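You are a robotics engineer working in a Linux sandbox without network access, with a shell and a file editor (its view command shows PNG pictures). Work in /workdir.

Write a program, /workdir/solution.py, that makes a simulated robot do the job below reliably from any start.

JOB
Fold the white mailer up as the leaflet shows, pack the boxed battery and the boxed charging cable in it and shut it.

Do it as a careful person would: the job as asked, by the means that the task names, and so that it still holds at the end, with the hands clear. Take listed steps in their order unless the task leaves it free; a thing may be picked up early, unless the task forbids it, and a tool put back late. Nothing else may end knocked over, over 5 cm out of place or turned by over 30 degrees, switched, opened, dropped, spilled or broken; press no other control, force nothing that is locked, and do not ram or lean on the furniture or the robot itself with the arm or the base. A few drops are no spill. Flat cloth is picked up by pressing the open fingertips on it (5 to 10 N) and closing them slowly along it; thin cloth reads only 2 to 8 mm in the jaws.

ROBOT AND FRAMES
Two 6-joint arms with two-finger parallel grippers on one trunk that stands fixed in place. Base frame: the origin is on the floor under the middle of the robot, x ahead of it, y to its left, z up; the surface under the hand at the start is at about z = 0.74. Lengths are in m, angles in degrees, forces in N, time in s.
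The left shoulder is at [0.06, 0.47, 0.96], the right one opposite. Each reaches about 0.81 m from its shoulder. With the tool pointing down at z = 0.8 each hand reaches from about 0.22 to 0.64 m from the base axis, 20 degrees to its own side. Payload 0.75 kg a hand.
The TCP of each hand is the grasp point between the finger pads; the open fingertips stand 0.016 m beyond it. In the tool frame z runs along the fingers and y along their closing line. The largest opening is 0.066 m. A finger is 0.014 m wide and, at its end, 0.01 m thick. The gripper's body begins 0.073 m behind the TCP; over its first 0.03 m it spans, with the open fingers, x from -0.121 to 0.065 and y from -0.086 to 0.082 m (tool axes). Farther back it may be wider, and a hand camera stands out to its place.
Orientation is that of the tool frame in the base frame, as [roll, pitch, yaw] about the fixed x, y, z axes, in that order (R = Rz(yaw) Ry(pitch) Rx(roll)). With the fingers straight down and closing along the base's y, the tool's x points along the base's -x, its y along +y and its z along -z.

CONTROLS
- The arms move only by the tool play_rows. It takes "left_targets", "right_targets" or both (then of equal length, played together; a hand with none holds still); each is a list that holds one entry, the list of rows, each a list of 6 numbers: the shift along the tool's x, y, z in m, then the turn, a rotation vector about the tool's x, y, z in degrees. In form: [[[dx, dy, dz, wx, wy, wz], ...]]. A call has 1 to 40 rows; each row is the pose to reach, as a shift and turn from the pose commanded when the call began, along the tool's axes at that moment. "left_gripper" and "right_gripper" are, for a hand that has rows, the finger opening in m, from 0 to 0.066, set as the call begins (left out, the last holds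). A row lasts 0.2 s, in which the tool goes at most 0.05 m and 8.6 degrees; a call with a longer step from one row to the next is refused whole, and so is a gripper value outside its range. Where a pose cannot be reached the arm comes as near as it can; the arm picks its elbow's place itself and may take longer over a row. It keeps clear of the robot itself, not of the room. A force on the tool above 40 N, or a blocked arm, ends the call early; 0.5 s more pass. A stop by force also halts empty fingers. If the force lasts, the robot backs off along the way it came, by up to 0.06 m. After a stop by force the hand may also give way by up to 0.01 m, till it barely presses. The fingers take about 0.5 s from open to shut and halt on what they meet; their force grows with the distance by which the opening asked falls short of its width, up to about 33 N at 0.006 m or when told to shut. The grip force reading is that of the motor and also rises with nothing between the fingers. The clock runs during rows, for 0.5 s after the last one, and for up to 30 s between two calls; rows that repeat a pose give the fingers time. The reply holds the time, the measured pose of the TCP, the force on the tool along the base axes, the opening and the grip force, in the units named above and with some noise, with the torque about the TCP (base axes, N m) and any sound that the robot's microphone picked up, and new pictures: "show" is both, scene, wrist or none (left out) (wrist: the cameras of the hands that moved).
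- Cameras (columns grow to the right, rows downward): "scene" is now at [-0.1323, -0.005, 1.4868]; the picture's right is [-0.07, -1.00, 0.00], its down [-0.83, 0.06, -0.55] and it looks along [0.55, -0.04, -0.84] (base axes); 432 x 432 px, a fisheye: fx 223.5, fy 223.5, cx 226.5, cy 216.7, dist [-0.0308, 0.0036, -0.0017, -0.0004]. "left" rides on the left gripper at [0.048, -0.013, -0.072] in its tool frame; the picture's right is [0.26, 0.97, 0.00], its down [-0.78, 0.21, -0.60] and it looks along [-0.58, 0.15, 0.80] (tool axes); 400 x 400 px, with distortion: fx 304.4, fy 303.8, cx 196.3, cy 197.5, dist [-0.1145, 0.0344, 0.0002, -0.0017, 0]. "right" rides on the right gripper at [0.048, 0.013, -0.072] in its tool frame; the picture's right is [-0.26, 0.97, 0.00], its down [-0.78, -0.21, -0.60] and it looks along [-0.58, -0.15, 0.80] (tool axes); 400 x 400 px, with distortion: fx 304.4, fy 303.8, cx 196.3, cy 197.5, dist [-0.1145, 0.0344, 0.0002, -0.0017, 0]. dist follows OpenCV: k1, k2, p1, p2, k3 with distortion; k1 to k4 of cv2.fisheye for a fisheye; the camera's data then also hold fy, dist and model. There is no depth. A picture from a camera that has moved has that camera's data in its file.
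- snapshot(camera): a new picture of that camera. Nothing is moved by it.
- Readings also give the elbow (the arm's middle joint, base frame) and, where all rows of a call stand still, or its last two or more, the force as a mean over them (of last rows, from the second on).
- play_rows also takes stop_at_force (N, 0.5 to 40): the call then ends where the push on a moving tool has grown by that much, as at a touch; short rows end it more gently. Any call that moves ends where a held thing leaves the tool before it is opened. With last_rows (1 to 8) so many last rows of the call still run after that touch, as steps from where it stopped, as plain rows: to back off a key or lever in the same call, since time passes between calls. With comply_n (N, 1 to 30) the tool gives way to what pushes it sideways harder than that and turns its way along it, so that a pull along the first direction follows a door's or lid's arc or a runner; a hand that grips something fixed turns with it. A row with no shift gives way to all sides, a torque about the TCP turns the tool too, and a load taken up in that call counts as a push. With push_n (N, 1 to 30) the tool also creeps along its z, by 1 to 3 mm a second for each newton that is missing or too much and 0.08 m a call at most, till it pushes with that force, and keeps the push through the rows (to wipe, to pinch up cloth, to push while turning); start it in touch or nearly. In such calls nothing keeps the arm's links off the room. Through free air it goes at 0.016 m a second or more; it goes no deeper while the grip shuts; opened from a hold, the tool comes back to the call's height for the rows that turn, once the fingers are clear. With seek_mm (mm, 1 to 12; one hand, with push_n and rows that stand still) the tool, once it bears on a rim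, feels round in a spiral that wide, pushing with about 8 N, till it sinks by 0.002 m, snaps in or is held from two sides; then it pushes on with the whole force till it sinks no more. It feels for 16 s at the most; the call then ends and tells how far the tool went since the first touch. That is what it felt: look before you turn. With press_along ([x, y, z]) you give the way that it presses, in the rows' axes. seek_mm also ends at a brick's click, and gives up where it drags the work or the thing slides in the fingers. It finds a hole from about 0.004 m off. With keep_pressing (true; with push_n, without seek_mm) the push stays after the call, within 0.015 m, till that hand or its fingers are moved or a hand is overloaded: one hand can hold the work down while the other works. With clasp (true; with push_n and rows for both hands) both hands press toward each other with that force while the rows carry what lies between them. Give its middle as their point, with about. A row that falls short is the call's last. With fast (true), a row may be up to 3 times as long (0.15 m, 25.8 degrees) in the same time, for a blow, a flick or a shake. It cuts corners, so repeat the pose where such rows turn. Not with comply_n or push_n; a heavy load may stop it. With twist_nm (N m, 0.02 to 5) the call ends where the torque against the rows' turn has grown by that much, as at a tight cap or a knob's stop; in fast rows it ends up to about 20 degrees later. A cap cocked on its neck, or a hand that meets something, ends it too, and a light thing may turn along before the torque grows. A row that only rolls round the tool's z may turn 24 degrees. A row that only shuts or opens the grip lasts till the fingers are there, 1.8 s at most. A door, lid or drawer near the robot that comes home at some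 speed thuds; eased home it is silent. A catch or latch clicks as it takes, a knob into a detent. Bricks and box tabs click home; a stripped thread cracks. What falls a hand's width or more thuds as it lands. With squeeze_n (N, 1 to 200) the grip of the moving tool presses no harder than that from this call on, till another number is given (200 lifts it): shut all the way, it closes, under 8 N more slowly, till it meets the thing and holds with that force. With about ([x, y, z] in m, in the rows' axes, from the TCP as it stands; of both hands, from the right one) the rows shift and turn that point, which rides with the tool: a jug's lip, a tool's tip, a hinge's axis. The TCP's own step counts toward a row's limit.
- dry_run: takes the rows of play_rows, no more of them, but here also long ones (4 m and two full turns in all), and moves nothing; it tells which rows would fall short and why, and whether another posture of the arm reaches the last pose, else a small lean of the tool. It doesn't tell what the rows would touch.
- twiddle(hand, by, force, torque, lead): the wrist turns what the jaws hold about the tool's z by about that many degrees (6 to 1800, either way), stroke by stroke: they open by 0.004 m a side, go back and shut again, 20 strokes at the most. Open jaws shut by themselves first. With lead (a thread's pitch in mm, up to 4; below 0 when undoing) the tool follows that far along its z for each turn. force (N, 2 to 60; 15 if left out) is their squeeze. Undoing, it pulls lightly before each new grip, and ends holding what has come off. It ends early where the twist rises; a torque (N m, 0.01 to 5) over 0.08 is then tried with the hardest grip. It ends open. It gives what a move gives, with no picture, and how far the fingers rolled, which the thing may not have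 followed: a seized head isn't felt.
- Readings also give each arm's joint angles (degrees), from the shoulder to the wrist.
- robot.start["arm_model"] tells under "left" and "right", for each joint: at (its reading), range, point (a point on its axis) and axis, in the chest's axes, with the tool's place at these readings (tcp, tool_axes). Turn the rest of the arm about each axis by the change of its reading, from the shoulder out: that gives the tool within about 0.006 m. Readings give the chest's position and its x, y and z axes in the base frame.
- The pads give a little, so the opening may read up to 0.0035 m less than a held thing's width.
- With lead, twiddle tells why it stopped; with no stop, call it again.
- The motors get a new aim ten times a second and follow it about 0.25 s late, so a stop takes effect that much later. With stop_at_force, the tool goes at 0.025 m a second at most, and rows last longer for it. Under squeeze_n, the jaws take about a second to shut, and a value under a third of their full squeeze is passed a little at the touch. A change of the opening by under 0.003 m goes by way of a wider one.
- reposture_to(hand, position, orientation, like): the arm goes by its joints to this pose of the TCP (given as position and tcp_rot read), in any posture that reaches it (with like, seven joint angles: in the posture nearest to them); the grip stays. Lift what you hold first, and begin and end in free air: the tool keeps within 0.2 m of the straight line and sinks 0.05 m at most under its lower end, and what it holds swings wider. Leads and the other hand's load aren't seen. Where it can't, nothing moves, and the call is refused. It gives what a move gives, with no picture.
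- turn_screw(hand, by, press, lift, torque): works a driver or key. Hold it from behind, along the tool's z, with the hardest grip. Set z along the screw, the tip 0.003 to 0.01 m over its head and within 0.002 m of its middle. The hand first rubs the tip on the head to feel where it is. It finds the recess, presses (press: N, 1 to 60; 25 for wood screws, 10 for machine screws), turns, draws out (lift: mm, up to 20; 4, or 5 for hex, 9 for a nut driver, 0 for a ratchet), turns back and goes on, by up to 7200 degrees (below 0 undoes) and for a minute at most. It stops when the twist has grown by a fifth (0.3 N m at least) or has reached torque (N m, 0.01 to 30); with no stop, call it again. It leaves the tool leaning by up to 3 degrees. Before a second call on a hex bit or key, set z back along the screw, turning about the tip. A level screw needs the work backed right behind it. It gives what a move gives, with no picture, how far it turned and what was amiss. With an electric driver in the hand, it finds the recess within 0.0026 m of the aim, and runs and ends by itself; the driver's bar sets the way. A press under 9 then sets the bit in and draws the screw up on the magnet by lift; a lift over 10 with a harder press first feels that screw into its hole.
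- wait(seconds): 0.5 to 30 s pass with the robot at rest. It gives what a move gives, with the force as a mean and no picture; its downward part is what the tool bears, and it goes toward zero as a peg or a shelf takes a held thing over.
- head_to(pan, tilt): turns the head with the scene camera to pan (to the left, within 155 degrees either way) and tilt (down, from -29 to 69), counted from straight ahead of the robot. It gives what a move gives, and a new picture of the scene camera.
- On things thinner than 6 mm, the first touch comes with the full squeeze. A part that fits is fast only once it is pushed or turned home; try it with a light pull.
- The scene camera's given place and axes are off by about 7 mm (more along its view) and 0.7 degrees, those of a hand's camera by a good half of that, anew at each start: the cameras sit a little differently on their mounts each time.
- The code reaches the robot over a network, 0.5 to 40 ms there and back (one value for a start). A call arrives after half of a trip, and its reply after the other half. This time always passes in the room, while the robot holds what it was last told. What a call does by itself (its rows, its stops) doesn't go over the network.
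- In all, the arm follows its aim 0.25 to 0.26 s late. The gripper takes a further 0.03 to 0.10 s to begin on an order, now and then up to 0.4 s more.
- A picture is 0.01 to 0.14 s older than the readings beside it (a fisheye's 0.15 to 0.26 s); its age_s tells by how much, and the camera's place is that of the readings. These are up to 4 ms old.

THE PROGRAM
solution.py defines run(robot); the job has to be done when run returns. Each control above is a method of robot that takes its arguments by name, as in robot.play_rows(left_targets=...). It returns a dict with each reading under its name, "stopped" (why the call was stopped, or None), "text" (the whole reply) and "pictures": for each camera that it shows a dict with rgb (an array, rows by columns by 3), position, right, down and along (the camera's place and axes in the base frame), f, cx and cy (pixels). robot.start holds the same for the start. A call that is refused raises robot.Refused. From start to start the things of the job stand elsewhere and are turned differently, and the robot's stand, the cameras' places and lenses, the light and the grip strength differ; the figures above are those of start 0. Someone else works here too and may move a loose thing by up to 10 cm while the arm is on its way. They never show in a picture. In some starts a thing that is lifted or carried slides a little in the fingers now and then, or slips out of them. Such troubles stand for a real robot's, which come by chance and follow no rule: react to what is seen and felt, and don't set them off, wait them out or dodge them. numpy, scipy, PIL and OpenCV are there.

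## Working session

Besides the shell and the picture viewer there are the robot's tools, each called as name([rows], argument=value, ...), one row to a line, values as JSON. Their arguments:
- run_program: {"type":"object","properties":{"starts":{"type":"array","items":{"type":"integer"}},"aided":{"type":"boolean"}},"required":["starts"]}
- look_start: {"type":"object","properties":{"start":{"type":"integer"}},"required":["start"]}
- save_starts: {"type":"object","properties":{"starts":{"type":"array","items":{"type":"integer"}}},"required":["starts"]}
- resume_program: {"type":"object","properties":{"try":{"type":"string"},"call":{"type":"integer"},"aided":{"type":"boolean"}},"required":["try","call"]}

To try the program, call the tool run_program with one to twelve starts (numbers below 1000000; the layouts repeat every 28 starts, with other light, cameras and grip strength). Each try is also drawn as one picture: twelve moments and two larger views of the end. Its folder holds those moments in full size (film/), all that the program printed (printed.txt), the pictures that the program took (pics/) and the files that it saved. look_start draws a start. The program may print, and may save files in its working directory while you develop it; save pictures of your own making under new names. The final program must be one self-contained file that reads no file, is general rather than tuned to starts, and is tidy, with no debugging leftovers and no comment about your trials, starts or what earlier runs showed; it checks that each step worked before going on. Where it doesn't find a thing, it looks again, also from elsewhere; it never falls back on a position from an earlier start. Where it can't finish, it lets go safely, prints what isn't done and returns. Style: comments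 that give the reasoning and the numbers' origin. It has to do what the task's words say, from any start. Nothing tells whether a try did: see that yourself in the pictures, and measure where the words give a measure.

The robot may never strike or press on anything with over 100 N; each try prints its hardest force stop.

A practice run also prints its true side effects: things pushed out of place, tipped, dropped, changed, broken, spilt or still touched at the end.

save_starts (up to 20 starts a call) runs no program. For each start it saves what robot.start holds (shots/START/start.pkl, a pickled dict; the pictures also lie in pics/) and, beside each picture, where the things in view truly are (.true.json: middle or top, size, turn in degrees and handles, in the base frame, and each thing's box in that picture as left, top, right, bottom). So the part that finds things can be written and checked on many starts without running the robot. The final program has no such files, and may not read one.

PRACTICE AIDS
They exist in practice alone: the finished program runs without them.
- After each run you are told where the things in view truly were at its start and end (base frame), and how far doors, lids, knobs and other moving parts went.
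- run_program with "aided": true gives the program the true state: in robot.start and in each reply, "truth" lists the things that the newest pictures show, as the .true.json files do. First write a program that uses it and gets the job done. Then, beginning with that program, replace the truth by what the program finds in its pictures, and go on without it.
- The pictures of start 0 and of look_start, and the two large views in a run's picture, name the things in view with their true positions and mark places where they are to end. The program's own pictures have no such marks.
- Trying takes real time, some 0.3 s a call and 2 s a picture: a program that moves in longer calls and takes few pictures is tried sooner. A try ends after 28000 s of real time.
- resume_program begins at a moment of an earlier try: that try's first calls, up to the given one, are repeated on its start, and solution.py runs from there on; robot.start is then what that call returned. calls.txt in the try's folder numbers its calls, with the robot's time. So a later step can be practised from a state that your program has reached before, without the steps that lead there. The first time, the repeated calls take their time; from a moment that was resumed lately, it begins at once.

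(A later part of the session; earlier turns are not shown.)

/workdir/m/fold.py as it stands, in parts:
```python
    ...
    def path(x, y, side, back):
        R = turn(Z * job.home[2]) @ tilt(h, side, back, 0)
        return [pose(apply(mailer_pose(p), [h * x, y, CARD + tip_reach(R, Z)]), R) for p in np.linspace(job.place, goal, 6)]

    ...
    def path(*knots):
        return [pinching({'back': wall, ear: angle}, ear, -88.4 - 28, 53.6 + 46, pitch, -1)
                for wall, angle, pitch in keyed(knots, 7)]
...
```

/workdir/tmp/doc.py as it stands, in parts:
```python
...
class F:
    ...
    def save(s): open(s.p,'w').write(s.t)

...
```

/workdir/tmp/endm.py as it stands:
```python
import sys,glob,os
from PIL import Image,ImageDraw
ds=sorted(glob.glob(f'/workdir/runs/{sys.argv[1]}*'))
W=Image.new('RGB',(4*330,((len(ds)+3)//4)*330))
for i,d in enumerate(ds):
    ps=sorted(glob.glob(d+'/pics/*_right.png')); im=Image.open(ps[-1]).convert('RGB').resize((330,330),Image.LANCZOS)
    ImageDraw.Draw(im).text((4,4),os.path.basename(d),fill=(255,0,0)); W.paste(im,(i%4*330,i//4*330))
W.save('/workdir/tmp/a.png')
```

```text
truly, at the start (base frame, m): white mailer middle [0.297, -0.115, 0.741], turned -110.0 degrees; boxed battery middle [0.449, -0.423, 0.748], turned -97.0 degrees; white mailer inside top [0.301, -0.116, 0.742], turned -110.0 degrees; boxed charging cable middle [0.31, 0.158, 0.749], turned 93.0 degrees; white mailer left front ear middle [0.26, 0.018, 0.741], turned to -0.0 degrees (shut 90.0, open 0.0); white mailer left outer wall middle [0.339, -0.002, 0.741], turned to -0.0 degrees (shut 90.0, open 0.0); white mailer left wall top middle [0.35, 0.027, 0.741], turned to 0.0 degrees (shut 90.0, open 0.0); white mailer left inner wall middle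 [0.361, 0.056, 0.741], turned to 0.0 degrees (shut 90.0, open 0.0); white mailer front wall middle [0.22, -0.086, 0.741], turned to 0.0 degrees (shut 90.0, open 0.0); white mailer left back ear middle [0.412, -0.038, 0.741], turned to 0.0 degrees (shut 90.0, open 0.0); white mailer back wall middle [0.375, -0.144, 0.741], turned to -0.0 degrees (shut 90.0, open 0.0); white mailer left lid wing middle [0.489, -0.075, 0.741], turned to 0.0 degrees (shut 90.0, open 0.0); white mailer lid middle [0.451, -0.172, 0.741], turned to -0.0 degrees (shut 90.0, open 0.0); white mailer right outer wall middle [0.256, -0.227, 0.741], turned to -0.0 degrees (shut 90.0, open 0.0); white mailer right lid wing middle [0.416, -0.27, 0.741], turned to 0.0 degrees (shut 90.0, open 0.0); white mailer right back ear middle [0.334, -0.248, 0.741], turned to 0.0 degrees (shut 90.0, open 0.0)
truly, at the end (base frame, m): white mailer middle [0.342, -0.005, 0.741], turned -88.0 degrees; boxed battery middle [0.343, -0.052, 0.75], turned 86.0 degrees; white mailer inside top [0.346, -0.005, 0.742], turned -88.0 degrees; boxed charging cable middle [0.345, 0.024, 0.751], turned -87.0 degrees; folded blue t-shirt middle [0.405, 0.496, 0.769], turned -89.0 degrees; folded blue t-shirt middle [0.411, 0.488, 0.749], turned -91.0 degrees; replacement screen middle [0.305, -0.583, 0.754], turned -90.0 degrees; pressure plate middle [0.465, -0.583, 0.757], turned -90.0 degrees; purple phone middle [0.305, -0.675, 0.757], turned -90.0 degrees; white mailer right wall top middle [0.345, -0.094, 0.799], turned to 89.6 degrees (shut 90.0, open 0.0); white mailer left wall top middle [0.338, 0.084, 0.799], turned to 88.6 degrees (shut 90.0, open 0.0); phone board middle [0.385, -0.675, 0.746], turned -90.0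 degrees; white mailer right inner wall middle [0.345, -0.091, 0.771], turned to 89.7 degrees (shut 90.0, open 0.0); white mailer right lid wing middle [0.349, -0.085, 0.777], turned to 95.8 degrees (shut 90.0, open 0.0); white mailer right back ear middle [0.377, -0.092, 0.77], turned to 89.4 degrees (shut 90.0, open 0.0); white mailer left outer wall middle [0.338, 0.086, 0.77], turned to 89.5 degrees (shut 90.0, open 0.0)
truly, parts that move: white mailer left front ear turns from 90 (shut) to 0 (open) degrees: -0 at the start, -25.3 to 148.3 on the way, 89.5 at the end; white mailer left outer wall turns from 90 (shut) to 0 (open) degrees: -0 at the start, -0 to 90.6 on the way, 89.5 at the end; white mailer left wall top turns from 90 (shut) to 0 (open) degrees: 0 at the start, 0 to 102 on the way, 88.6 at the end; white mailer left inner wall turns from 90 (shut) to 0 (open) degrees: 0 at the start, 0 to 107.6 on the way, 90.7 at the end; white mailer front wall turns from 90 (shut) to 0 (open) degrees: 0 at the start, 0 to 148.4 on the way, 89.6 at the end; white mailer left back ear turns from 90 (shut) to 0 (open) degrees: 0 at the start, -72 to 144.4 on the way, 89.4 at the end; white mailer back wall turns from 90 (shut) to 0 (open) degrees: -0 at the start, -0.1 to 103.1 on the way, 85.8 at the end; white mailer left lid wing turns from 90 (shut) to 0 (open) degrees: 0 at the start, 0 to 163.8 on the way, 96 at the end
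The mailer is folded, packed and shut.

start 311111: the program ran to its end; ended at 1017 s after 416 calls; force stops 0; side effects: none; picture: runs/089_start311111/film.png
truly, at the start (base frame, m): white mailer middle [0.351, -0.007, 0.741], turned -56.0 degrees; boxed battery middle [0.363, -0.34, 0.748], turned 131.0 degrees; white mailer inside top [0.354, -0.004, 0.742], turned -56.0 degrees; boxed charging cable middle [0.379, 0.253, 0.749], turned 56.0 degrees; white mailer left back ear middle [0.356, 0.131, 0.741], turned to 0.0 degrees (shut 90.0, open 0.0); white mailer left outer wall middle [0.284, 0.093, 0.741], turned to -0.0 degrees (shut 90.0, open 0.0); white mailer left wall top middle [0.267, 0.119, 0.741], turned to 0.0 degrees (shut 90.0, open 0.0); white mailer left inner wall middle [0.25, 0.145, 0.741], turned to 0.0 degrees (shut 90.0, open 0.0); white mailer left lid wing middle [0.431, 0.172, 0.741], turned to 0.0 degrees (shut 90.0, open 0.0); white mailer back wall middle [0.42, 0.039, 0.741], turned to -0.0 degrees (shut 90.0, open 0.0); white mailer left front ear middle [0.222, 0.042, 0.741], turned to -0.0 degrees (shut 90.0, open 0.0); white mailer lid middle [0.487, 0.084, 0.741], turned to -0.0 degrees (shut 90.0, open 0.0); white mailer right front ear middle [0.346, -0.144, 0.741], turned to -0.0 degrees (shut 90.0, open 0.0); white mailer front wall middle [0.283, -0.052, 0.741], turned to 0.0 degrees (shut 90.0, open 0.0); white mailer right outer wall middle [0.417, -0.106, 0.741], turned to -0.0 degrees (shut 90.0, open 0.0); white mailer right wall top middle [0.435, -0.132, 0.741], turned to 0.0 degrees (shut 90.0, open 0.0)
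truly, at the end (base frame, m): white mailer middle [0.335, -0.01, 0.741], turned -86.0 degrees; boxed battery middle [0.342, -0.055, 0.75], turned -87.0 degrees; white mailer inside top [0.339, -0.01, 0.742], turned -86.0 degrees; boxed charging cable middle [0.335, 0.019, 0.751], turned -86.0 degrees; replacement screen middle [0.305, -0.533, 0.754], turned -90.0 degrees; folded blue t-shirt middle [0.405, 0.546, 0.769], turned -89.0 degrees; folded blue t-shirt middle [0.411, 0.538, 0.749], turned -91.0 degrees; pressure plate middle [0.465, -0.533, 0.757], turned -90.0 degrees; purple phone middle [0.305, -0.625, 0.757], turned -90.0 degrees; phone board middle [0.385, -0.625, 0.746], turned -90.0 degrees; white mailer right wall top middle [0.341, -0.098, 0.799], turned to 89.0 degrees (shut 90.0, open 0.0); foam pad middle [0.465, -0.625, 0.755], turned -90.0 degrees; white mailer left wall top middle [0.33, 0.079, 0.799], turned to 90.7 degrees (shut 90.0, open 0.0); white mailer right front ear middle [0.311, -0.1, 0.769], turned to 89.5 degrees (shut 90.0, open 0.0); white mailer right inner wall middle [0.341, -0.096, 0.771], turned to 90.3 degrees (shut 90.0, open 0.0); white mailer right lid wing middle [0.345, -0.09, 0.777], turned to 94.8 degrees (shut 90.0, open 0.0)
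truly, parts that move: white mailer left back ear turns from 90 (shut) to 0 (open) degrees: 0 at the start, -72 to 145.7 on the way, 89.4 at the end; white mailer left outer wall turns from 90 (shut) to 0 (open) degrees: -0 at the start, -0 to 90.5 on the way, 89.5 at the end; white mailer left wall top turns from 90 (shut) to 0 (open) degrees: 0 at the start, 0 to 102.4 on the way, 90.7 at the end; white mailer left inner wall turns from 90 (shut) to 0 (open) degrees: 0 at the start, 0 to 107.6 on the way, 88.6 at the end; white mailer left lid wing turns from 90 (shut) to 0 (open) degrees: 0 at the start, 0 to 157.4 on the way, 92.1 at the end; white mailer back wall turns from 90 (shut) to 0 (open) degrees: -0 at the start, -0.1 to 102.1 on the way, 85.9 at the end; white mailer left front ear turns from 90 (shut) to 0 (open) degrees: -0 at the start, -24.4 to 149.4 on the way, 89.5 at the end; white mailer lid turns from 90 (shut) to 0 (open) degrees: -0 at the start, -2.5 to 94.9 on the way, 94.9 at the end
The mailer is folded, packed and shut.

start 761103: the program ran to its end; ended at 1004 s after 408 calls; force stops 0; side effects: none; picture: runs/089_start761103/film.png
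truly, at the start (base frame, m): white mailer middle [0.349, -0.093, 0.741], turned -108.0 degrees; boxed battery middle [0.298, -0.35, 0.748], turned 45.0 degrees; white mailer inside top [0.353, -0.094, 0.742], turned -108.0 degrees; boxed charging cable middle [0.504, 0.246, 0.749], turned 80.0 degrees; white mailer right back ear middle [0.391, -0.224, 0.741], turned to 0.0 degrees (shut 90.0, open 0.0); white mailer right lid wing middle [0.474, -0.243, 0.741], turned to 0.0 degrees (shut 90.0, open 0.0); white mailer right inner wall middle [0.292, -0.265, 0.741], turned to 0.0 degrees (shut 90.0, open 0.0); white mailer right outer wall middle [0.312, -0.206, 0.741], turned to -0.0 degrees (shut 90.0, open 0.0); white mailer back wall middle [0.428, -0.118, 0.741], turned to -0.0 degrees (shut 90.0, open 0.0); white mailer lid middle [0.505, -0.144, 0.741], turned to -0.0 degrees (shut 90.0, open 0.0); white mailer right front ear middle [0.238, -0.173, 0.741], turned to -0.0 degrees (shut 90.0, open 0.0); white mailer left front ear middle [0.308, 0.039, 0.741], turned to -0.0 degrees (shut 90.0, open 0.0); white mailer tuck flap middle [0.579, -0.168, 0.741], turned to -0.0 degrees (shut 90.0, open 0.0); white mailer left outer wall middle [0.387, 0.021, 0.741], turned to -0.0 degrees (shut 90.0, open 0.0); white mailer left wall top middle [0.397, 0.051, 0.741], turned to 0.0 degrees (shut 90.0, open 0.0); white mailer left inner wall middle [0.407, 0.08, 0.741], turned to 0.0 degrees (shut 90.0, open 0.0)
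truly, at the end (base frame, m): white mailer middle [0.335, -0.013, 0.741], turned -88.0 degrees; boxed battery middle [0.343, -0.062, 0.75], turned -82.0 degrees; white mailer inside top [0.339, -0.012, 0.742], turned -88.0 degrees; boxed charging cable middle [0.336, 0.015, 0.751], turned 92.0 degrees; replacement screen middle [0.305, -0.533, 0.754], turned -90.0 degrees; folded blue t-shirt middle [0.405, 0.546, 0.769], turned -89.0 degrees; folded blue t-shirt middle [0.411, 0.538, 0.749], turned -91.0 degrees; pressure plate middle [0.465, -0.533, 0.757], turned -90.0 degrees; purple phone middle [0.305, -0.625, 0.757], turned -90.0 degrees; phone board middle [0.385, -0.625, 0.746], turned -90.0 degrees; white mailer right wall top middle [0.338, -0.101, 0.799], turned to 89.6 degrees (shut 90.0, open 0.0); foam pad middle [0.465, -0.625, 0.755], turned -90.0 degrees; white mailer left wall top middle [0.331, 0.076, 0.799], turned to 88.7 degrees (shut 90.0, open 0.0); white mailer right inner wall middle [0.338, -0.098, 0.771], turned to 89.6 degrees (shut 90.0, open 0.0); white mailer right lid wing middle [0.342, -0.094, 0.777], turned to 93.0 degrees (shut 90.0, open 0.0); white mailer right back ear middle [0.37, -0.1, 0.77], turned to 89.4 degrees (shut 90.0, open 0.0)
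truly, parts that move: white mailer right back ear turns from 90 (shut) to 0 (open) degrees: 0 at the start, -20.9 to 149.6 on the way, 89.4 at the end; white mailer right lid wing turns from 90 (shut) to 0 (open) degrees: 0 at the start, 0 to 161.5 on the way, 93 at the end; white mailer right inner wall turns from 90 (shut) to 0 (open) degrees: 0 at the start, 0 to 107.9 on the way, 89.6 at the end; white mailer right outer wall turns from 90 (shut) to 0 (open) degrees: -0 at the start, -3.6 to 90.5 on the way, 89.5 at the end; white mailer back wall turns from 90 (shut) to 0 (open) degrees: -0 at the start, -0.1 to 101.1 on the way, 86 at the end; white mailer lid turns from 90 (shut) to 0 (open) degrees: -0 at the start, -1.4 to 94 on the way, 94 at the end; white mailer right front ear turns from 90 (shut) to 0 (open) degrees: -0 at the start, -22.6 to 150.9 on the way, 89.5 at the end; white mailer left front ear turns from 90 (shut) to 0 (open) degrees: -0 at the start, -22.6 to 146.6 on the way, 89.5 at the end
The mailer is folded, packed and shut.

start 183220: the program ran to its end; ended at 1063 s after 440 calls; force stops 0; side effects: none; picture: runs/089_start183220/film.png
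truly, at the start (base frame, m): white mailer middle [0.311, -0.053, 0.741], turned -81.0 degrees; boxed battery middle [0.417, -0.309, 0.748], turned -11.0 degrees; white mailer inside top [0.315, -0.053, 0.742], turned -81.0 degrees; boxed charging cable middle [0.273, 0.239, 0.749], turned 72.0 degrees; white mailer left back ear middle [0.373, 0.07, 0.741], turned to 0.0 degrees (shut 90.0, open 0.0); white mailer left outer wall middle [0.292, 0.065, 0.741], turned to -0.0 degrees (shut 90.0, open 0.0); white mailer left wall top middle [0.287, 0.096, 0.741], turned to 0.0 degrees (shut 90.0, open 0.0); white mailer left inner wall middle [0.282, 0.126, 0.741], turned to 0.0 degrees (shut 90.0, open 0.0); white mailer right inner wall middle [0.34, -0.233, 0.741], turned to 0.0 degrees (shut 90.0, open 0.0); white mailer right wall top middle [0.335, -0.203, 0.741], turned to 0.0 degrees (shut 90.0, open 0.0); white mailer left lid wing middle [0.458, 0.075, 0.741], turned to 0.0 degrees (shut 90.0, open 0.0); white mailer back wall middle [0.393, -0.04, 0.741], turned to -0.0 degrees (shut 90.0, open 0.0); white mailer right outer wall middle [0.33, -0.172, 0.741], turned to -0.0 degrees (shut 90.0, open 0.0); white mailer left front ear middle [0.214, 0.044, 0.741], turned to -0.0 degrees (shut 90.0, open 0.0); white mailer right back ear middle [0.409, -0.151, 0.741], turned to 0.0 degrees (shut 90.0, open 0.0); white mailer lid middle [0.473, -0.028, 0.741], turned to -0.0 degrees (shut 90.0, open 0.0)
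truly, at the end (base frame, m): white mailer middle [0.336, -0.002, 0.741], turned -87.0 degrees; boxed battery middle [0.343, -0.05, 0.75], turned 94.0 degrees; white mailer inside top [0.34, -0.001, 0.742], turned -87.0 degrees; boxed charging cable middle [0.335, 0.029, 0.751], turned -86.0 degrees; replacement screen middle [0.305, -0.533, 0.754], turned -90.0 degrees; folded blue t-shirt middle [0.405, 0.546, 0.769], turned -89.0 degrees; folded blue t-shirt middle [0.411, 0.538, 0.749], turned -91.0 degrees; pressure plate middle [0.465, -0.533, 0.757], turned -90.0 degrees; purple phone middle [0.305, -0.625, 0.757], turned -90.0 degrees; phone board middle [0.385, -0.625, 0.746], turned -90.0 degrees; foam pad middle [0.465, -0.625, 0.755], turned -90.0 degrees; white mailer right wall top middle [0.341, -0.09, 0.799], turned to 88.7 degrees (shut 90.0, open 0.0); white mailer left wall top middle [0.331, 0.087, 0.799], turned to 88.7 degrees (shut 90.0, open 0.0); white mailer right front ear middle [0.311, -0.092, 0.769], turned to 89.5 degrees (shut 90.0, open 0.0); white mailer left outer wall middle [0.331, 0.089, 0.77], turned to 89.5 degrees (shut 90.0, open 0.0); white mailer right inner wall middle [0.341, -0.087, 0.771], turned to 90.6 degrees (shut 90.0, open 0.0)
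truly, parts that move: white mailer left back ear turns from 90 (shut) to 0 (open) degrees: 0 at the start, -72.8 to 143.6 on the way, 89.4 at the end; white mailer left outer wall turns from 90 (shut) to 0 (open) degrees: -0 at the start, -0 to 90.5 on the way, 89.5 at the end; white mailer left wall top turns from 90 (shut) to 0 (open) degrees: 0 at the start, 0 to 101.5 on the way, 88.7 at the end; white mailer left inner wall turns from 90 (shut) to 0 (open) degrees: 0 at the start, 0 to 108.1 on the way, 90.6 at the end; white mailer right inner wall turns from 90 (shut) to 0 (open) degrees: 0 at the start, 0 to 108.6 on the way, 90.6 at the end; white mailer right wall top turns from 90 (shut) to 0 (open) degrees: 0 at the start, -0.9 to 102.6 on the way, 88.7 at the end; white mailer left lid wing turns from 90 (shut) to 0 (open) degrees: 0 at the start, 0 to 161.6 on the way, 94.3 at the end; white mailer back wall turns from 90 (shut) to 0 (open) degrees: -0 at the start, -0.1 to 101.7 on the way, 85.8 at the end
The mailer is folded, packed and shut.
```

```bash
cd /workdir && cmp solution.py solution_088.py && echo same && python3 tmp/endm.py 089 && ls runs | tail -14
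```

```text
same
088_start6772
088_start882753
089_start143466
089_start183220
089_start254541
089_start311111
089_start403262
089_start497782
089_start565657
089_start700323
089_start761103
089_start76116
089_start868213
089_start933344
```

```bash
cd /workdir && for d in runs/089_*; do echo -n "$d "; ls $d/pics | grep png | grep -v ^000 | sed -E 's/^[0-9]+_(.).*/\1/' | tr -d '\n'; echo; cat $d/printed.txt | head -20; done
```

```text
runs/089_start143466 ssllllllrrrrrrrssssssllssssssslllllllllllrrrrrsrrrrlrsllsllllllrrrrrr
The mailer is folded, packed and shut.
runs/089_start183220 ssllllllrrrrrrsssssrrsrrssssllssssssslllllllllllssrrrrrlsrrrrlrsllllllrrrrrr
The mailer is folded, packed and shut.
runs/089_start254541 ssllllllrrrrrrssssssssssssssllllllllllllrrrrrsrrrrlsllllllrrrrrr
The mailer is folded, packed and shut.
runs/089_start311111 ssllllllrrrrrrssssssllssssssssssslllllllllllrrrrrsrrrrlrsllslllllllrrrrrr
The mailer is folded, packed and shut.
runs/089_start403262 ssllllllrrrrrrssssssllssssssssssslllllllllllrrrrrsrrrrlrsllllllrrrrrr
The mailer is folded, packed and shut.
runs/089_start497782 sslllllllrrrrrrsssssssssssssslllllllllllrrrrrsrrrrlsllsllllllrrrrrr
The mailer is folded, packed and shut.
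runs/089_start565657 ssllllllrrrrrrssssssllssssssssssslllllllllllrrrrrsrrrrlrsllllllrrrrrr
The mailer is folded, packed and shut.
runs/089_start700323 sslllllllrrrrrrssssssllssssssssssslllllllllllrrrrrsrrrrlrsllllllrrrrrr
The mailer is folded, packed and shut.
runs/089_start761103 ssllllllrrrrrrsssssrrsssssssssssslllllllllllrrrrrlsrrrrlsllllllrrrrrr
The mailer is folded, packed and shut.
runs/089_start76116 ssllllllrrrrrrsssssssssssssslllllllllllrrrrrsrrrrlsllllllrrrrrr
The mailer is folded, packed and shut.
runs/089_start868213 ssllllllrrrrrrsssssssssssssslllllllllllrrrrrsrrrrlsllllllrrrrrr
The mailer is folded, packed and shut.
runs/089_start933344 ssllllllrrrrrrsssssrrssssssssllllllssllllllrrrrrlsrrrrlsllllllrrrrrr
Trying to raise the back wall: stopped in row 4 (right hand): the force on the tool passed its limit at 42 N (the readings are from after the stop); the commanded pose is now the measured one.
The mailer is folded, packed and shut.
```

View /workdir/tmp/a.png

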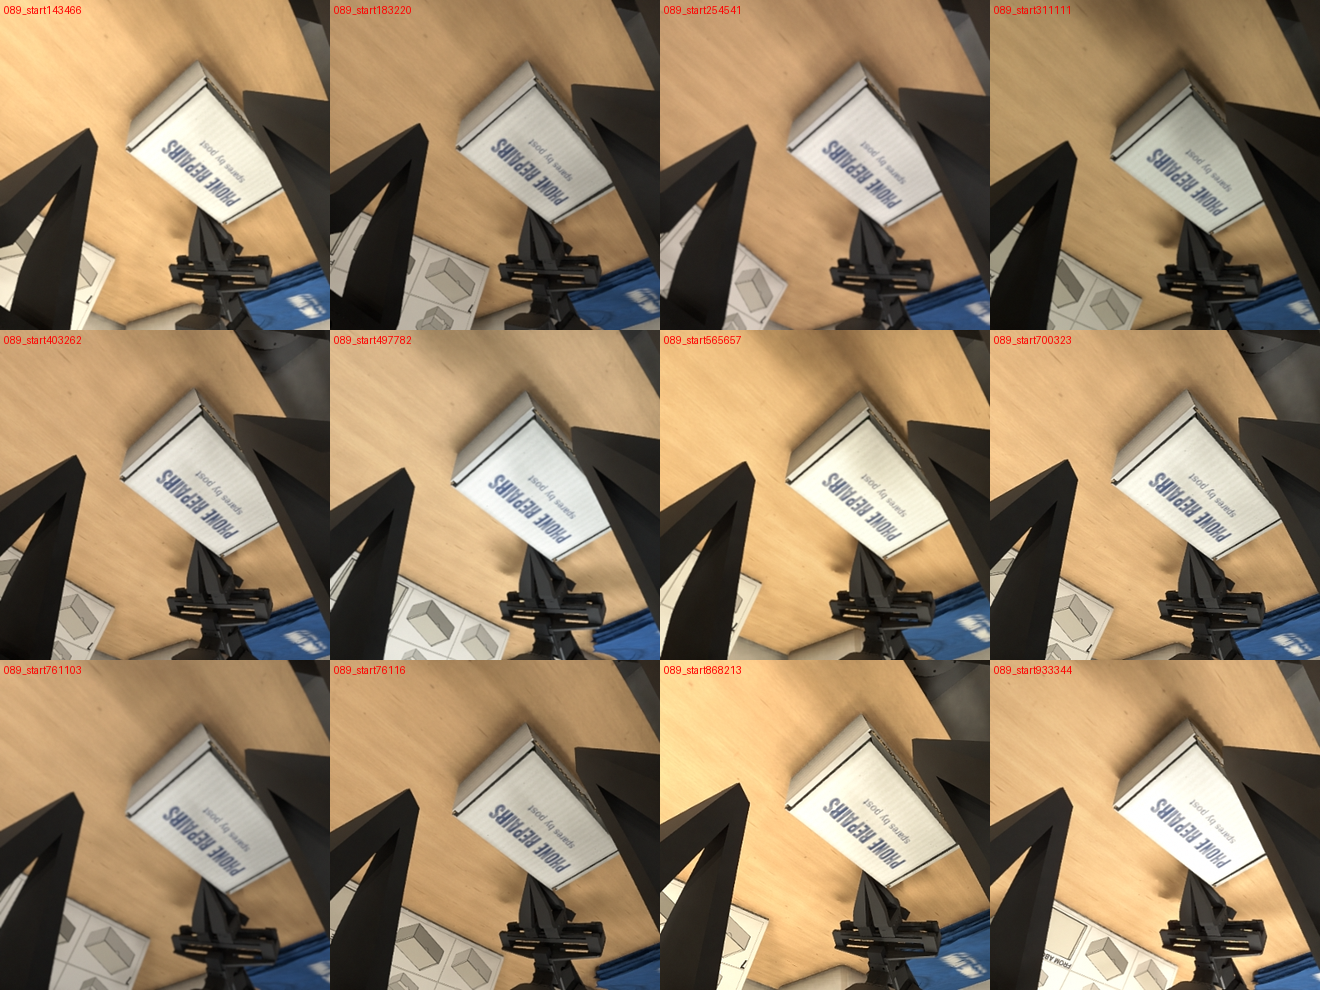

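```bash
cd /workdir && ls runs/089_start183220 runs/089_start183220/film; head -c 6000 runs/089_start183220/calls.txt; wc -l runs/089_start183220/calls.txt
```

```text
runs/089_start183220:
calls.txt
film
film.png
pics
printed.txt
solution.py

runs/089_start183220/film:
00_0s.png
01_57s.png
02_102s.png
03_130s.png
04_183s.png
05_251s.png
06_403s.png
07_501s.png
08_571s.png
09_710s.png
10_953s.png
11_1063s.png
1 2.0 s reposture_to
2 3.3 s reposture_to
3 4.6 s head_to
4 4.7 s snapshot
5 14.6 s play_rows
6 18.4 s play_rows
7 22.1 s play_rows
8 25.5 s play_rows
9 33.2 s play_rows
10 36.2 s play_rows
11 41.1 s play_rows
12 49.7 s play_rows
13 53.4 s play_rows
14 57.0 s play_rows
15 64.5 s play_rows
16 67.0 s play_rows
17 70.8 s play_rows
18 75.9 s play_rows
19 80.3 s snapshot
20 80.9 s snapshot
21 82.0 s play_rows
22 83.2 s play_rows
23 83.2 s snapshot
24 83.8 s snapshot
25 83.9 s snapshot
26 87.9 s play_rows
27 88.0 s snapshot
28 89.5 s play_rows
29 89.5 s snapshot
30 91.1 s play_rows
31 93.3 s play_rows
32 94.2 s play_rows
33 95.8 s play_rows
34 97.1 s play_rows
35 98.7 s play_rows
36 102.1 s play_rows
37 102.1 s snapshot
38 106.1 s play_rows
39 106.2 s snapshot
40 107.8 s play_rows
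41 107.8 s snapshot
42 109.4 s play_rows
43 111.6 s play_rows
44 112.5 s play_rows
45 113.5 s play_rows
46 115.2 s play_rows
47 116.8 s play_rows
48 120.0 s play_rows
49 121.6 s play_rows
50 123.3 s play_rows
51 124.7 s play_rows
52 126.2 s play_rows
53 129.0 s play_rows
54 129.1 s snapshot
55 129.7 s snapshot
56 130.4 s snapshot
57 130.4 s snapshot
58 133.4 s play_rows
59 133.5 s snapshot
60 135.1 s play_rows
61 135.2 s snapshot
62 136.7 s play_rows
63 138.9 s play_rows
64 139.8 s play_rows
65 140.8 s play_rows
66 142.5 s play_rows
67 144.1 s play_rows
68 145.7 s play_rows
69 147.3 s play_rows
70 148.8 s play_rows
71 150.2 s play_rows
72 151.7 s play_rows
73 154.1 s play_rows
74 154.2 s snapshot
75 156.7 s play_rows
76 160.5 s play_rows
77 161.9 s play_rows
78 166.0 s play_rows
79 166.0 s snapshot
80 168.2 s play_rows
81 169.4 s play_rows
82 173.2 s play_rows
83 174.8 s play_rows
84 178.7 s play_rows
85 182.6 s play_rows
86 182.6 s snapshot
87 183.2 s snapshot
88 183.8 s snapshot
89 184.5 s snapshot
90 185.2 s snapshot
91 188.8 s play_rows
92 190.6 s play_rows
93 190.6 s snapshot
94 195.9 s play_rows
95 197.2 s play_rows
96 198.8 s play_rows
97 200.1 s play_rows
98 201.3 s play_rows
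99 201.3 s snapshot
100 202.9 s play_rows
101 209.7 s play_rows
102 211.3 s play_rows
103 213.2 s play_rows
104 216.0 s play_rows
105 219.6 s play_rows
106 224.3 s play_rows
107 228.9 s play_rows
108 235.4 s wait
109 238.6 s play_rows
110 240.0 s play_rows
111 241.5 s play_rows
112 247.6 s play_rows
113 249.8 s play_rows
114 249.9 s snapshot
115 251.3 s play_rows
116 251.3 s snapshot
117 252.9 s play_rows
118 255.7 s play_rows
119 257.2 s play_rows
120 259.4 s play_rows
121 262.1 s play_rows
122 265.3 s play_rows
123 272.3 s play_rows
124 277.8 s wait
125 280.6 s play_rows
126 281.9 s play_rows
127 283.5 s play_rows
128 285.9 s play_rows
129 288.0 s play_rows
130 288.1 s snapshot
131 289.7 s play_rows
132 291.0 s play_rows
133 292.2 s play_rows
134 292.9 s reposture_to
135 293.9 s play_rows
136 293.9 s snapshot
137 303.2 s play_rows
138 304.1 s play_rows
139 305.7 s play_rows
140 307.2 s play_rows
141 308.4 s play_rows
142 311.4 s play_rows
143 313.5 s play_rows
144 315.9 s play_rows
145 324.5 s play_rows
146 329.0 s play_rows
147 335.6 s wait
148 342.1 s play_rows
149 343.9 s play_rows
150 345.2 s play_rows
151 346.8 s play_rows
152 348.1 s play_rows
153 349.5 s play_rows
154 353.5 s play_rows
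155 358.7 s play_rows
156 360.7 s play_rows
157 360.8 s snapshot
158 362.2 s play_rows
159 366.2 s play_rows
160 368.4 s play_rows
161 370.1 s play_rows
162 371.3 s play_rows
163 372.6 s play_rows
164 373.5 s play_rows
165 374.6 s play_rows
166 374.7 s snapshot
167 376.3 s play_rows
168 382.0 s play_rows
169 388.8 s play_rows
170 394.3 s wait
171 397.1 s play_rows
172 398.4 s play_rows
173 402.5 s play_rows
174 408.5 s play_rows
175 414.0 s wait
176 416.6 s play_rows
177 417.9 s play_rows
178 421.6 s play_rows
179 423.1 s play_rows
180 425.5 s play_rows
181 428.2 s play_rows
182 432.0 s play_rows
183 436.2 s play_rows
184 441.4 s play_rows
185 446.0 s wait
186 450.4 s play_rows
187 454.2 s play_rows
188 456.4 s play_rows
189 456.4 s snapshot
190 458.2 s play_rows
191 462.7 s play_rows
192 467.5 s play_rows
193 469.6 s play_rows
194 475.4 s play_rows
195 476.6 s play_rows
196 481.1 s play_rows
197 483.1 s play_rows
198 485.1 s play_rows
199 490.2 s play_rows
200 491.2 s play_rows
201 494.2 s play_rows
202 496.2 s play_rows
203 500.9 s play_rows
204 505.1 s play_rows
205 506.3 s play_rows
206 507.0 s reposture_to
207 507.8 s reposture_to
208 508.9 s play_rows
209 510.9 s play_rows
210 512.8 s play_rows
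211 514.8 s play_rows
212 516.8 s play_rows
213 519.3 s play_rows
214 524.0 s play_rows
215 526.0 s play_rows
216 526.0 s snapshot
217 528.2 s play_rows
218 529.5 s play_rows
219 531.1 s play_rows
220 535.1 s play_rows
221 536.3 s play_rows
222 536.3 s snapshot
223 539.5 s play_rows
224 539.5 s snapshot
225 540.3 s snapshot
226 545.5 s play_rows
227 546.7 s play_rows
228 548.8 s play_rows
229 550.6 s play_rows
230 551.7 s play_rows
231 553.1 s play_rows
232 553.8 s play_rows
233 555.8 s play_rows
234 557.6 s play_rows
235 558.9 s play_rows
236 560.5 s play_rows
237 565.3 s play_rows
238 566.5 s play_rows
239 570.7 s play_rows
240 572.9 s play_rows
241 574.6 s play_rows
242 575.6 s play_rows
243 576.9 s play_rows
244 577.7 s play_rows
245 580.7 s play_rows
246 581.9 s play_rows
247 581.9 s snapshot
248 583.6 s play_rows
249 590.1 s play_rows
250 596.5 s play_rows
251 602.0 s wait
252 604.8 s play_rows
253 606.1 s play_rows
254 611.0 s play_rows
255 617.0 s play_rows
256 622.5 s wait
257 625.1 s play_rows
258 626.5 s play_rows
259 630.2 s play_rows
260 631.7 s play_rows
261 634.1 s play_rows
262 636.9 s play_rows
263 640.6 s play_rows
264 644.9 s play_rows
265 650.0 s play_rows
266 654.6 s wait
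267 659.0 s play_rows
268 662.9 s play_rows
269 664.2 s play_rows
270 664.2 s snapshot
271 666.0 s play_rows
272 672.9 s play_rows
273 674.0 s play_rows
274 678.6 s play_rows
275 680.5 s play_rows
276 682.5 s play_rows
277 687.7 s play_rows
278 688.7 s play_rows
279 691.6 s play_rows
280 693.6 s play_rows
281 698.4 s play_rows
282 702.5 s play_rows
283 704.3 s pl440 runs/089_start183220/calls.txt
```

```bash
cd /workdir && ls runs/089_start183220/pics | grep png | head -40 | tr '\n' ' '; python3 - <<'E'
import glob,os
from PIL import Image, ImageDraw
d='runs/089_start183220/pics'
f=sorted(glob.glob(d+'/*.png'))
f=[x for x in f if not os.path.basename(x).startswith('000')]
sel=f[13:33]
W=300
im=Image.new('RGB',(W*5,W*4))
for i,x in enumerate(sel):
    a=Image.open(x).convert('RGB').resize((W,W))
    ImageDraw.Draw(a).text((3,3),os.path.basename(x),fill=(255,0,0))
    im.paste(a,((i%5)*W,(i//5)*W))
im.save('tmp/b.png')
E
```

```text
000_left.png 000_right.png 000_scene.png 003_scene.png 004_scene.png 005_left.png 007_left.png 008_left.png 010_left.png 011_left.png 013_left.png 016_right.png 018_right.png 019_right.png 021_right.png 023_right.png 024_right.png 028_scene.png 029_scene.png 032_scene.png 033_scene.png 034_scene.png 036_right.png 039_right.png 049_scene.png 051_right.png 054_right.png 070_scene.png 071_scene.png 072_scene.png 073_scene.png 075_left.png 077_left.png 092_scene.png 098_scene.png 106_scene.png 107_scene.png 108_scene.png 109_scene.png 110_scene.png 
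```

View /workdir/tmp/b.png

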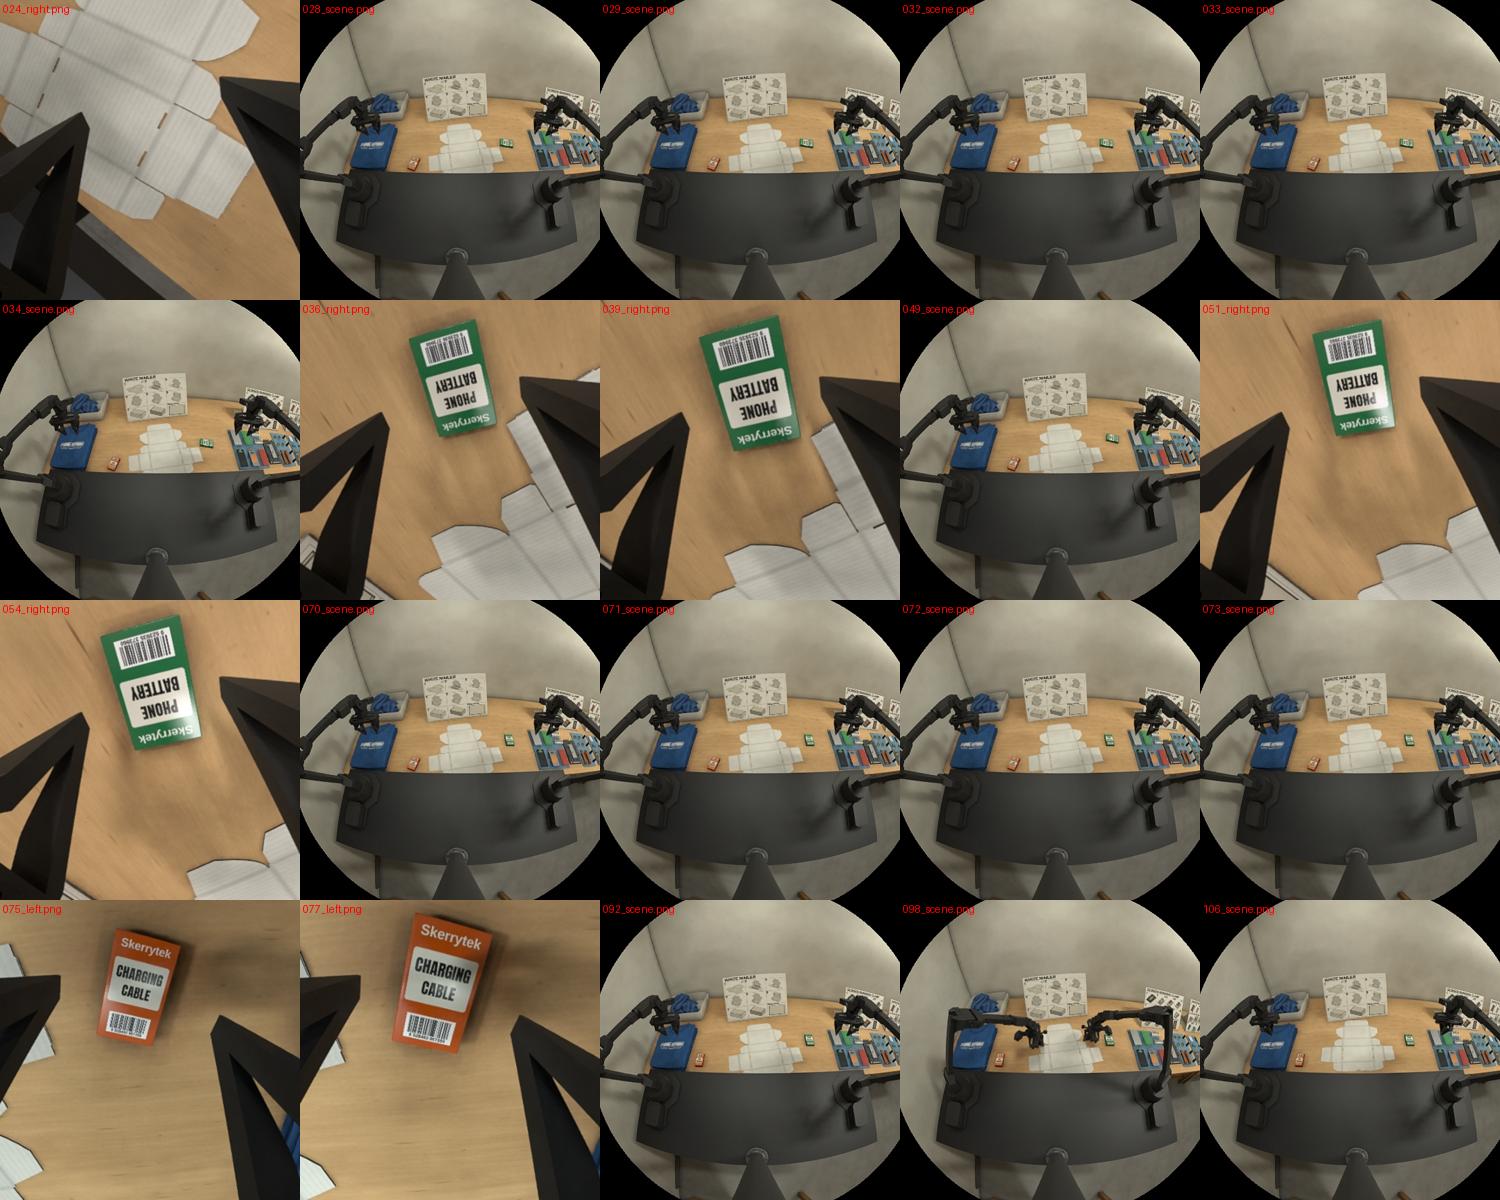

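```bash
cd /workdir && grep -n "^def \|^class \|    def " solution.py | sed -n 1,200p
```

```text
37:def sin(a):
41:def cos(a):
45:def unit(v):
49:def turn(vector):
54:def turn_of(R):
58:def pose(p=(0, 0, 0), R=np.eye(3)):
64:def inv(T):
68:def apply(T, P):
72:def twist(x):
77:def between(A, B, t):
81:def gap(A, B):
87:def shifted(T, d):
91:def wrap(a, period=360):
102:def shoulder(h):
106:def fk(h, q):
116:def ik(h, T):
132:def joint_room(q):
138:def tilt(h, side, back, spin):
145:class Solid:
148:    def __init__(self, corners):
153:    def block(cls, xs, ys, depths):
156:    def distance(self, P):
161:def finger_solid(sections):
177:def hand_distance(T, opening, P):
184:def solid_points(solid):
194:def hand_points(T, opening):
207:def mirrored(half):
211:def make_panels():
237:def spread(outline, step):
251:def frames(folds):
260:def mailer_pose(place):
264:def on_panel(folds, name, x, y):
270:def tip_reach(R, direction, opening=0):
276:def pushing(folds, name, x, y, R):
283:class Failed(Exception):
295:def droop(q):
305:def jacobian(h, q):
311:class Arm:
316:    def __init__(self, h):
321:    def adopt(self, command, q):
327:    def aim(self):
331:    def spare(self, T):
334:    def joints(self, T):
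339:    def command_for(self, q, force):
349:class Rig:
352:    def __init__(self, robot):
357:    def call(self, name, **args):
368:    def read_pose(self, h):
372:    def read_joints(self, h):
375:    def tip(self, h):
379:    def width(self, h):
382:    def reposture(self, h, T):
390:    def resync(self, h):
396:    def play(self, paths, rest=1, grip=None, **options):
435:    def move(self, targets, step=12, push=None, **options):
451:    def swing(self, routes, **options):
472:    def press(self, h, force):
477:    def steady(self, h):
484:    def grip(self, openings, rest=4, **options):
487:    def wait(self, seconds):
490:    def view(self, h):
496:def camera_in_hand(h):
501:def hand_camera(h, q, zero, mount):
505:def looking(h, eye, at, spin):
513:class View:
516:    def __init__(self, picture, camera=None):
526:    def project(self, P, camera=None):
543:    def past_platform(self, P):
548:    def from_above(self, xs, ys, z):
554:def sample(image, uv):
560:def rim_of(outline, step):
569:def mailer_faces(view, T, folds):
578:def cover(view, faces, scale=1):
586:def silhouette(view, faces):
604:def trace(colour, uv, normal, reach):
622:def fit_outline(view, colour, model, spread, reaches):
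657:def card_colour(view, faces):
675:def best_match(scores, cell, corner, kernels_at, yaws):
687:def stencil(outlines, yaw, cell, size):
696:def card_map(view, xs, ys):
705:def find_mailer(view, folds, near, yaws):
711:    def kernel(yaw):
719:def table_edge(view):
726:def fit_mailer(view, place, folds, guesses, reaches):
729:    def faces(at, angles):
732:    def refine(start):
733:        def state(x):
750:def balanced(image):
759:class Item:
764:    def __init__(self, name, size, hand):
773:    def faces(self, T=None):
776:    def ink(self, image):
784:    def colour(self, view):
790:    def find(self, view, xs, ys, ruled_out=(), level=0, labelled=0.6):
803:        def kernel(yaw):
810:    def match(self, view, near, level, labelled):
812:        def model(x):
821:    def measure(self, view, near):
837:    def slip(self, view, T):
844:def survey_postures(job, h, count=6):
865:def blank_edges(view, place, reaches):
870:    def model(x):
878:def calibrate(job):
890:    def camera(x, h, q):
893:    def errors(x):
920:class Job:
923:    def __init__(self, robot):
930:    def world(self, T):
933:    def where(self, h):
937:    def aim(self, h):
940:    def move(self, targets, **options):
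943:    def cloud(self):
948:    def clearance(self, h, q, opening, cloud=None):
963:    def room(self, h, T, opening, cloud=None):
966:    def travel(self, h, T, opening=None, **options):
977:        def free(a, b):
986:        def backed(T):
1011:    def approach(self, h, T, opening, way=Z * 25):
1015:    def hold(self, h, x, y, lean, opening=0, force=12):
1023:    def let_go(self, h, way=Z * 25):
1027:    def park(self, *hands):
1032:    def scene(self):
1037:    def scenes(self):
1046:    def sight(self, guesses=()):
1062:    def look(self, h, guesses=()):
1082:def set_up(job):
1103:def dragging(job, h, goal):
1105:    def path(x, y, side, back):
1109:    def merit(poses):
1116:def square_up(job):
1142:def keyed(knots, step=9):
1148:def leading(R, p, direction, opening=0):
1153:def lifting(h, name, across, knots, sink=0):
1162:def catch_edge(job, h, name, across, length, lean, slant=0, land=8):
1167:    def at(angle, radius, sink):
1183:def pinching(folds, name, x, y, pitch, flip):
1190:def pinch(job, h, T, opening, squeeze=200):
1202:def unpinch(job, h):
1207:def swept(name, angles):
1212:def raise_front(job):
1238:def raise_back_ear(job):
1255:def raise_back(job):
1259:    def path(*knots):
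1283:def front_grip(h, x, lean):
1288:def hold_front(job, h, x=52, lean=30):
1301:def bring_home(job):
1304:    def merit(option):
1331:def overfold(job, h, name, path, peak, way_in, way_out):
1343:def fold_ears(job, h):
1350:        def path(a):
1357:def side(h, outer, top, inner):
1362:def polar(h, angle, radius, y):
1367:def raise_side(job, h):
1370:    def sweep(*knots):
1384:def nudge_back(job, h):
1387:    def path(*angles):
1395:def astride(h, x, z, lean=0, opening=0):
1400:def roll_in(job, h):
1402:    def lead(x, z, lean, opening=0):
1405:    def arc(opening, *knots):
1408:    def push(inward, down):
1428:def seat(job, h):
1445:def fold_side(job, h):
1476:def tuck_grip(job, h, lid, tuck):
1481:def hold_tuck(job, h):
1491:def fold_wing(job, h):
1495:    def path(a):
1511:def back_up(job):
1520:def bend_tuck(job):
1525:    def path(*knots):
1544:def lid_hand(lean):
1551:def lower_lid(job, wide):
1554:    def on_tuck(lid, tuck, lean):
1566:def press_lid(job, wide):
1568:    def on_lid(lid, lean):
1581:def open_lid(job):
1584:    def path(first, last):
1596:def shut_lid(job):
1631:def grasp_room(job, h, T):
1635:def grasp_at(job, h, place):
1637:    def merit(option):
1645:def sight_item(job, item, ruled_out=()):
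1655:def corners_in_mailer(job, item):
1659:def in_tray(job, item):
1664:def lies_inside(job, item):
1672:def hover(job, item):
1690:def draw(job, item, grasp):
1707:    def merit(T):
1722:def holds(job, item):
1727:def release(job, item, opening=WIDEST):
1732:def take(job, item, T, opening):
1755:def pick(job, item):
1778:def work_area(job):
1786:def free_spot(job, item):
1802:def clear_way(job):
1825:def put_in(job, item):
1861:def seen_inside(job, item):
1873:def pack(job, item):
1886:def withdraw(job):
1919:def carry_out(job, title, step):
```

```bash
cd /workdir && python3 - <<'E'
import glob,os,re
from PIL import Image, ImageDraw
rows=[]
for s in ['143466','311111','497782']:
    d=f'runs/089_start{s}/pics'
    f=sorted(glob.glob(d+'/*.png'))
    f=[x for x in f if not os.path.basename(x).startswith('000')]
    seq=''.join(os.path.basename(x).split('_')[1][0] for x in f)
    i=seq.rfind('sllsll')
    rows.append((s,f[i:i+6]))
W=260
im=Image.new('RGB',(W*6,W*3))
for r,(s,sel) in enumerate(rows):
    for i,x in enumerate(sel):
        a=Image.open(x).convert('RGB')
        if 'scene' in x: a=a.crop((110,90,330,310))
        a=a.resize((W,W))
        ImageDraw.Draw(a).text((3,3),s+' '+os.path.basename(x),fill=(255,0,0))
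        im.paste(a,(i*W,r*W))
im.save('tmp/b.png')
E
```

```text
(no output)
```

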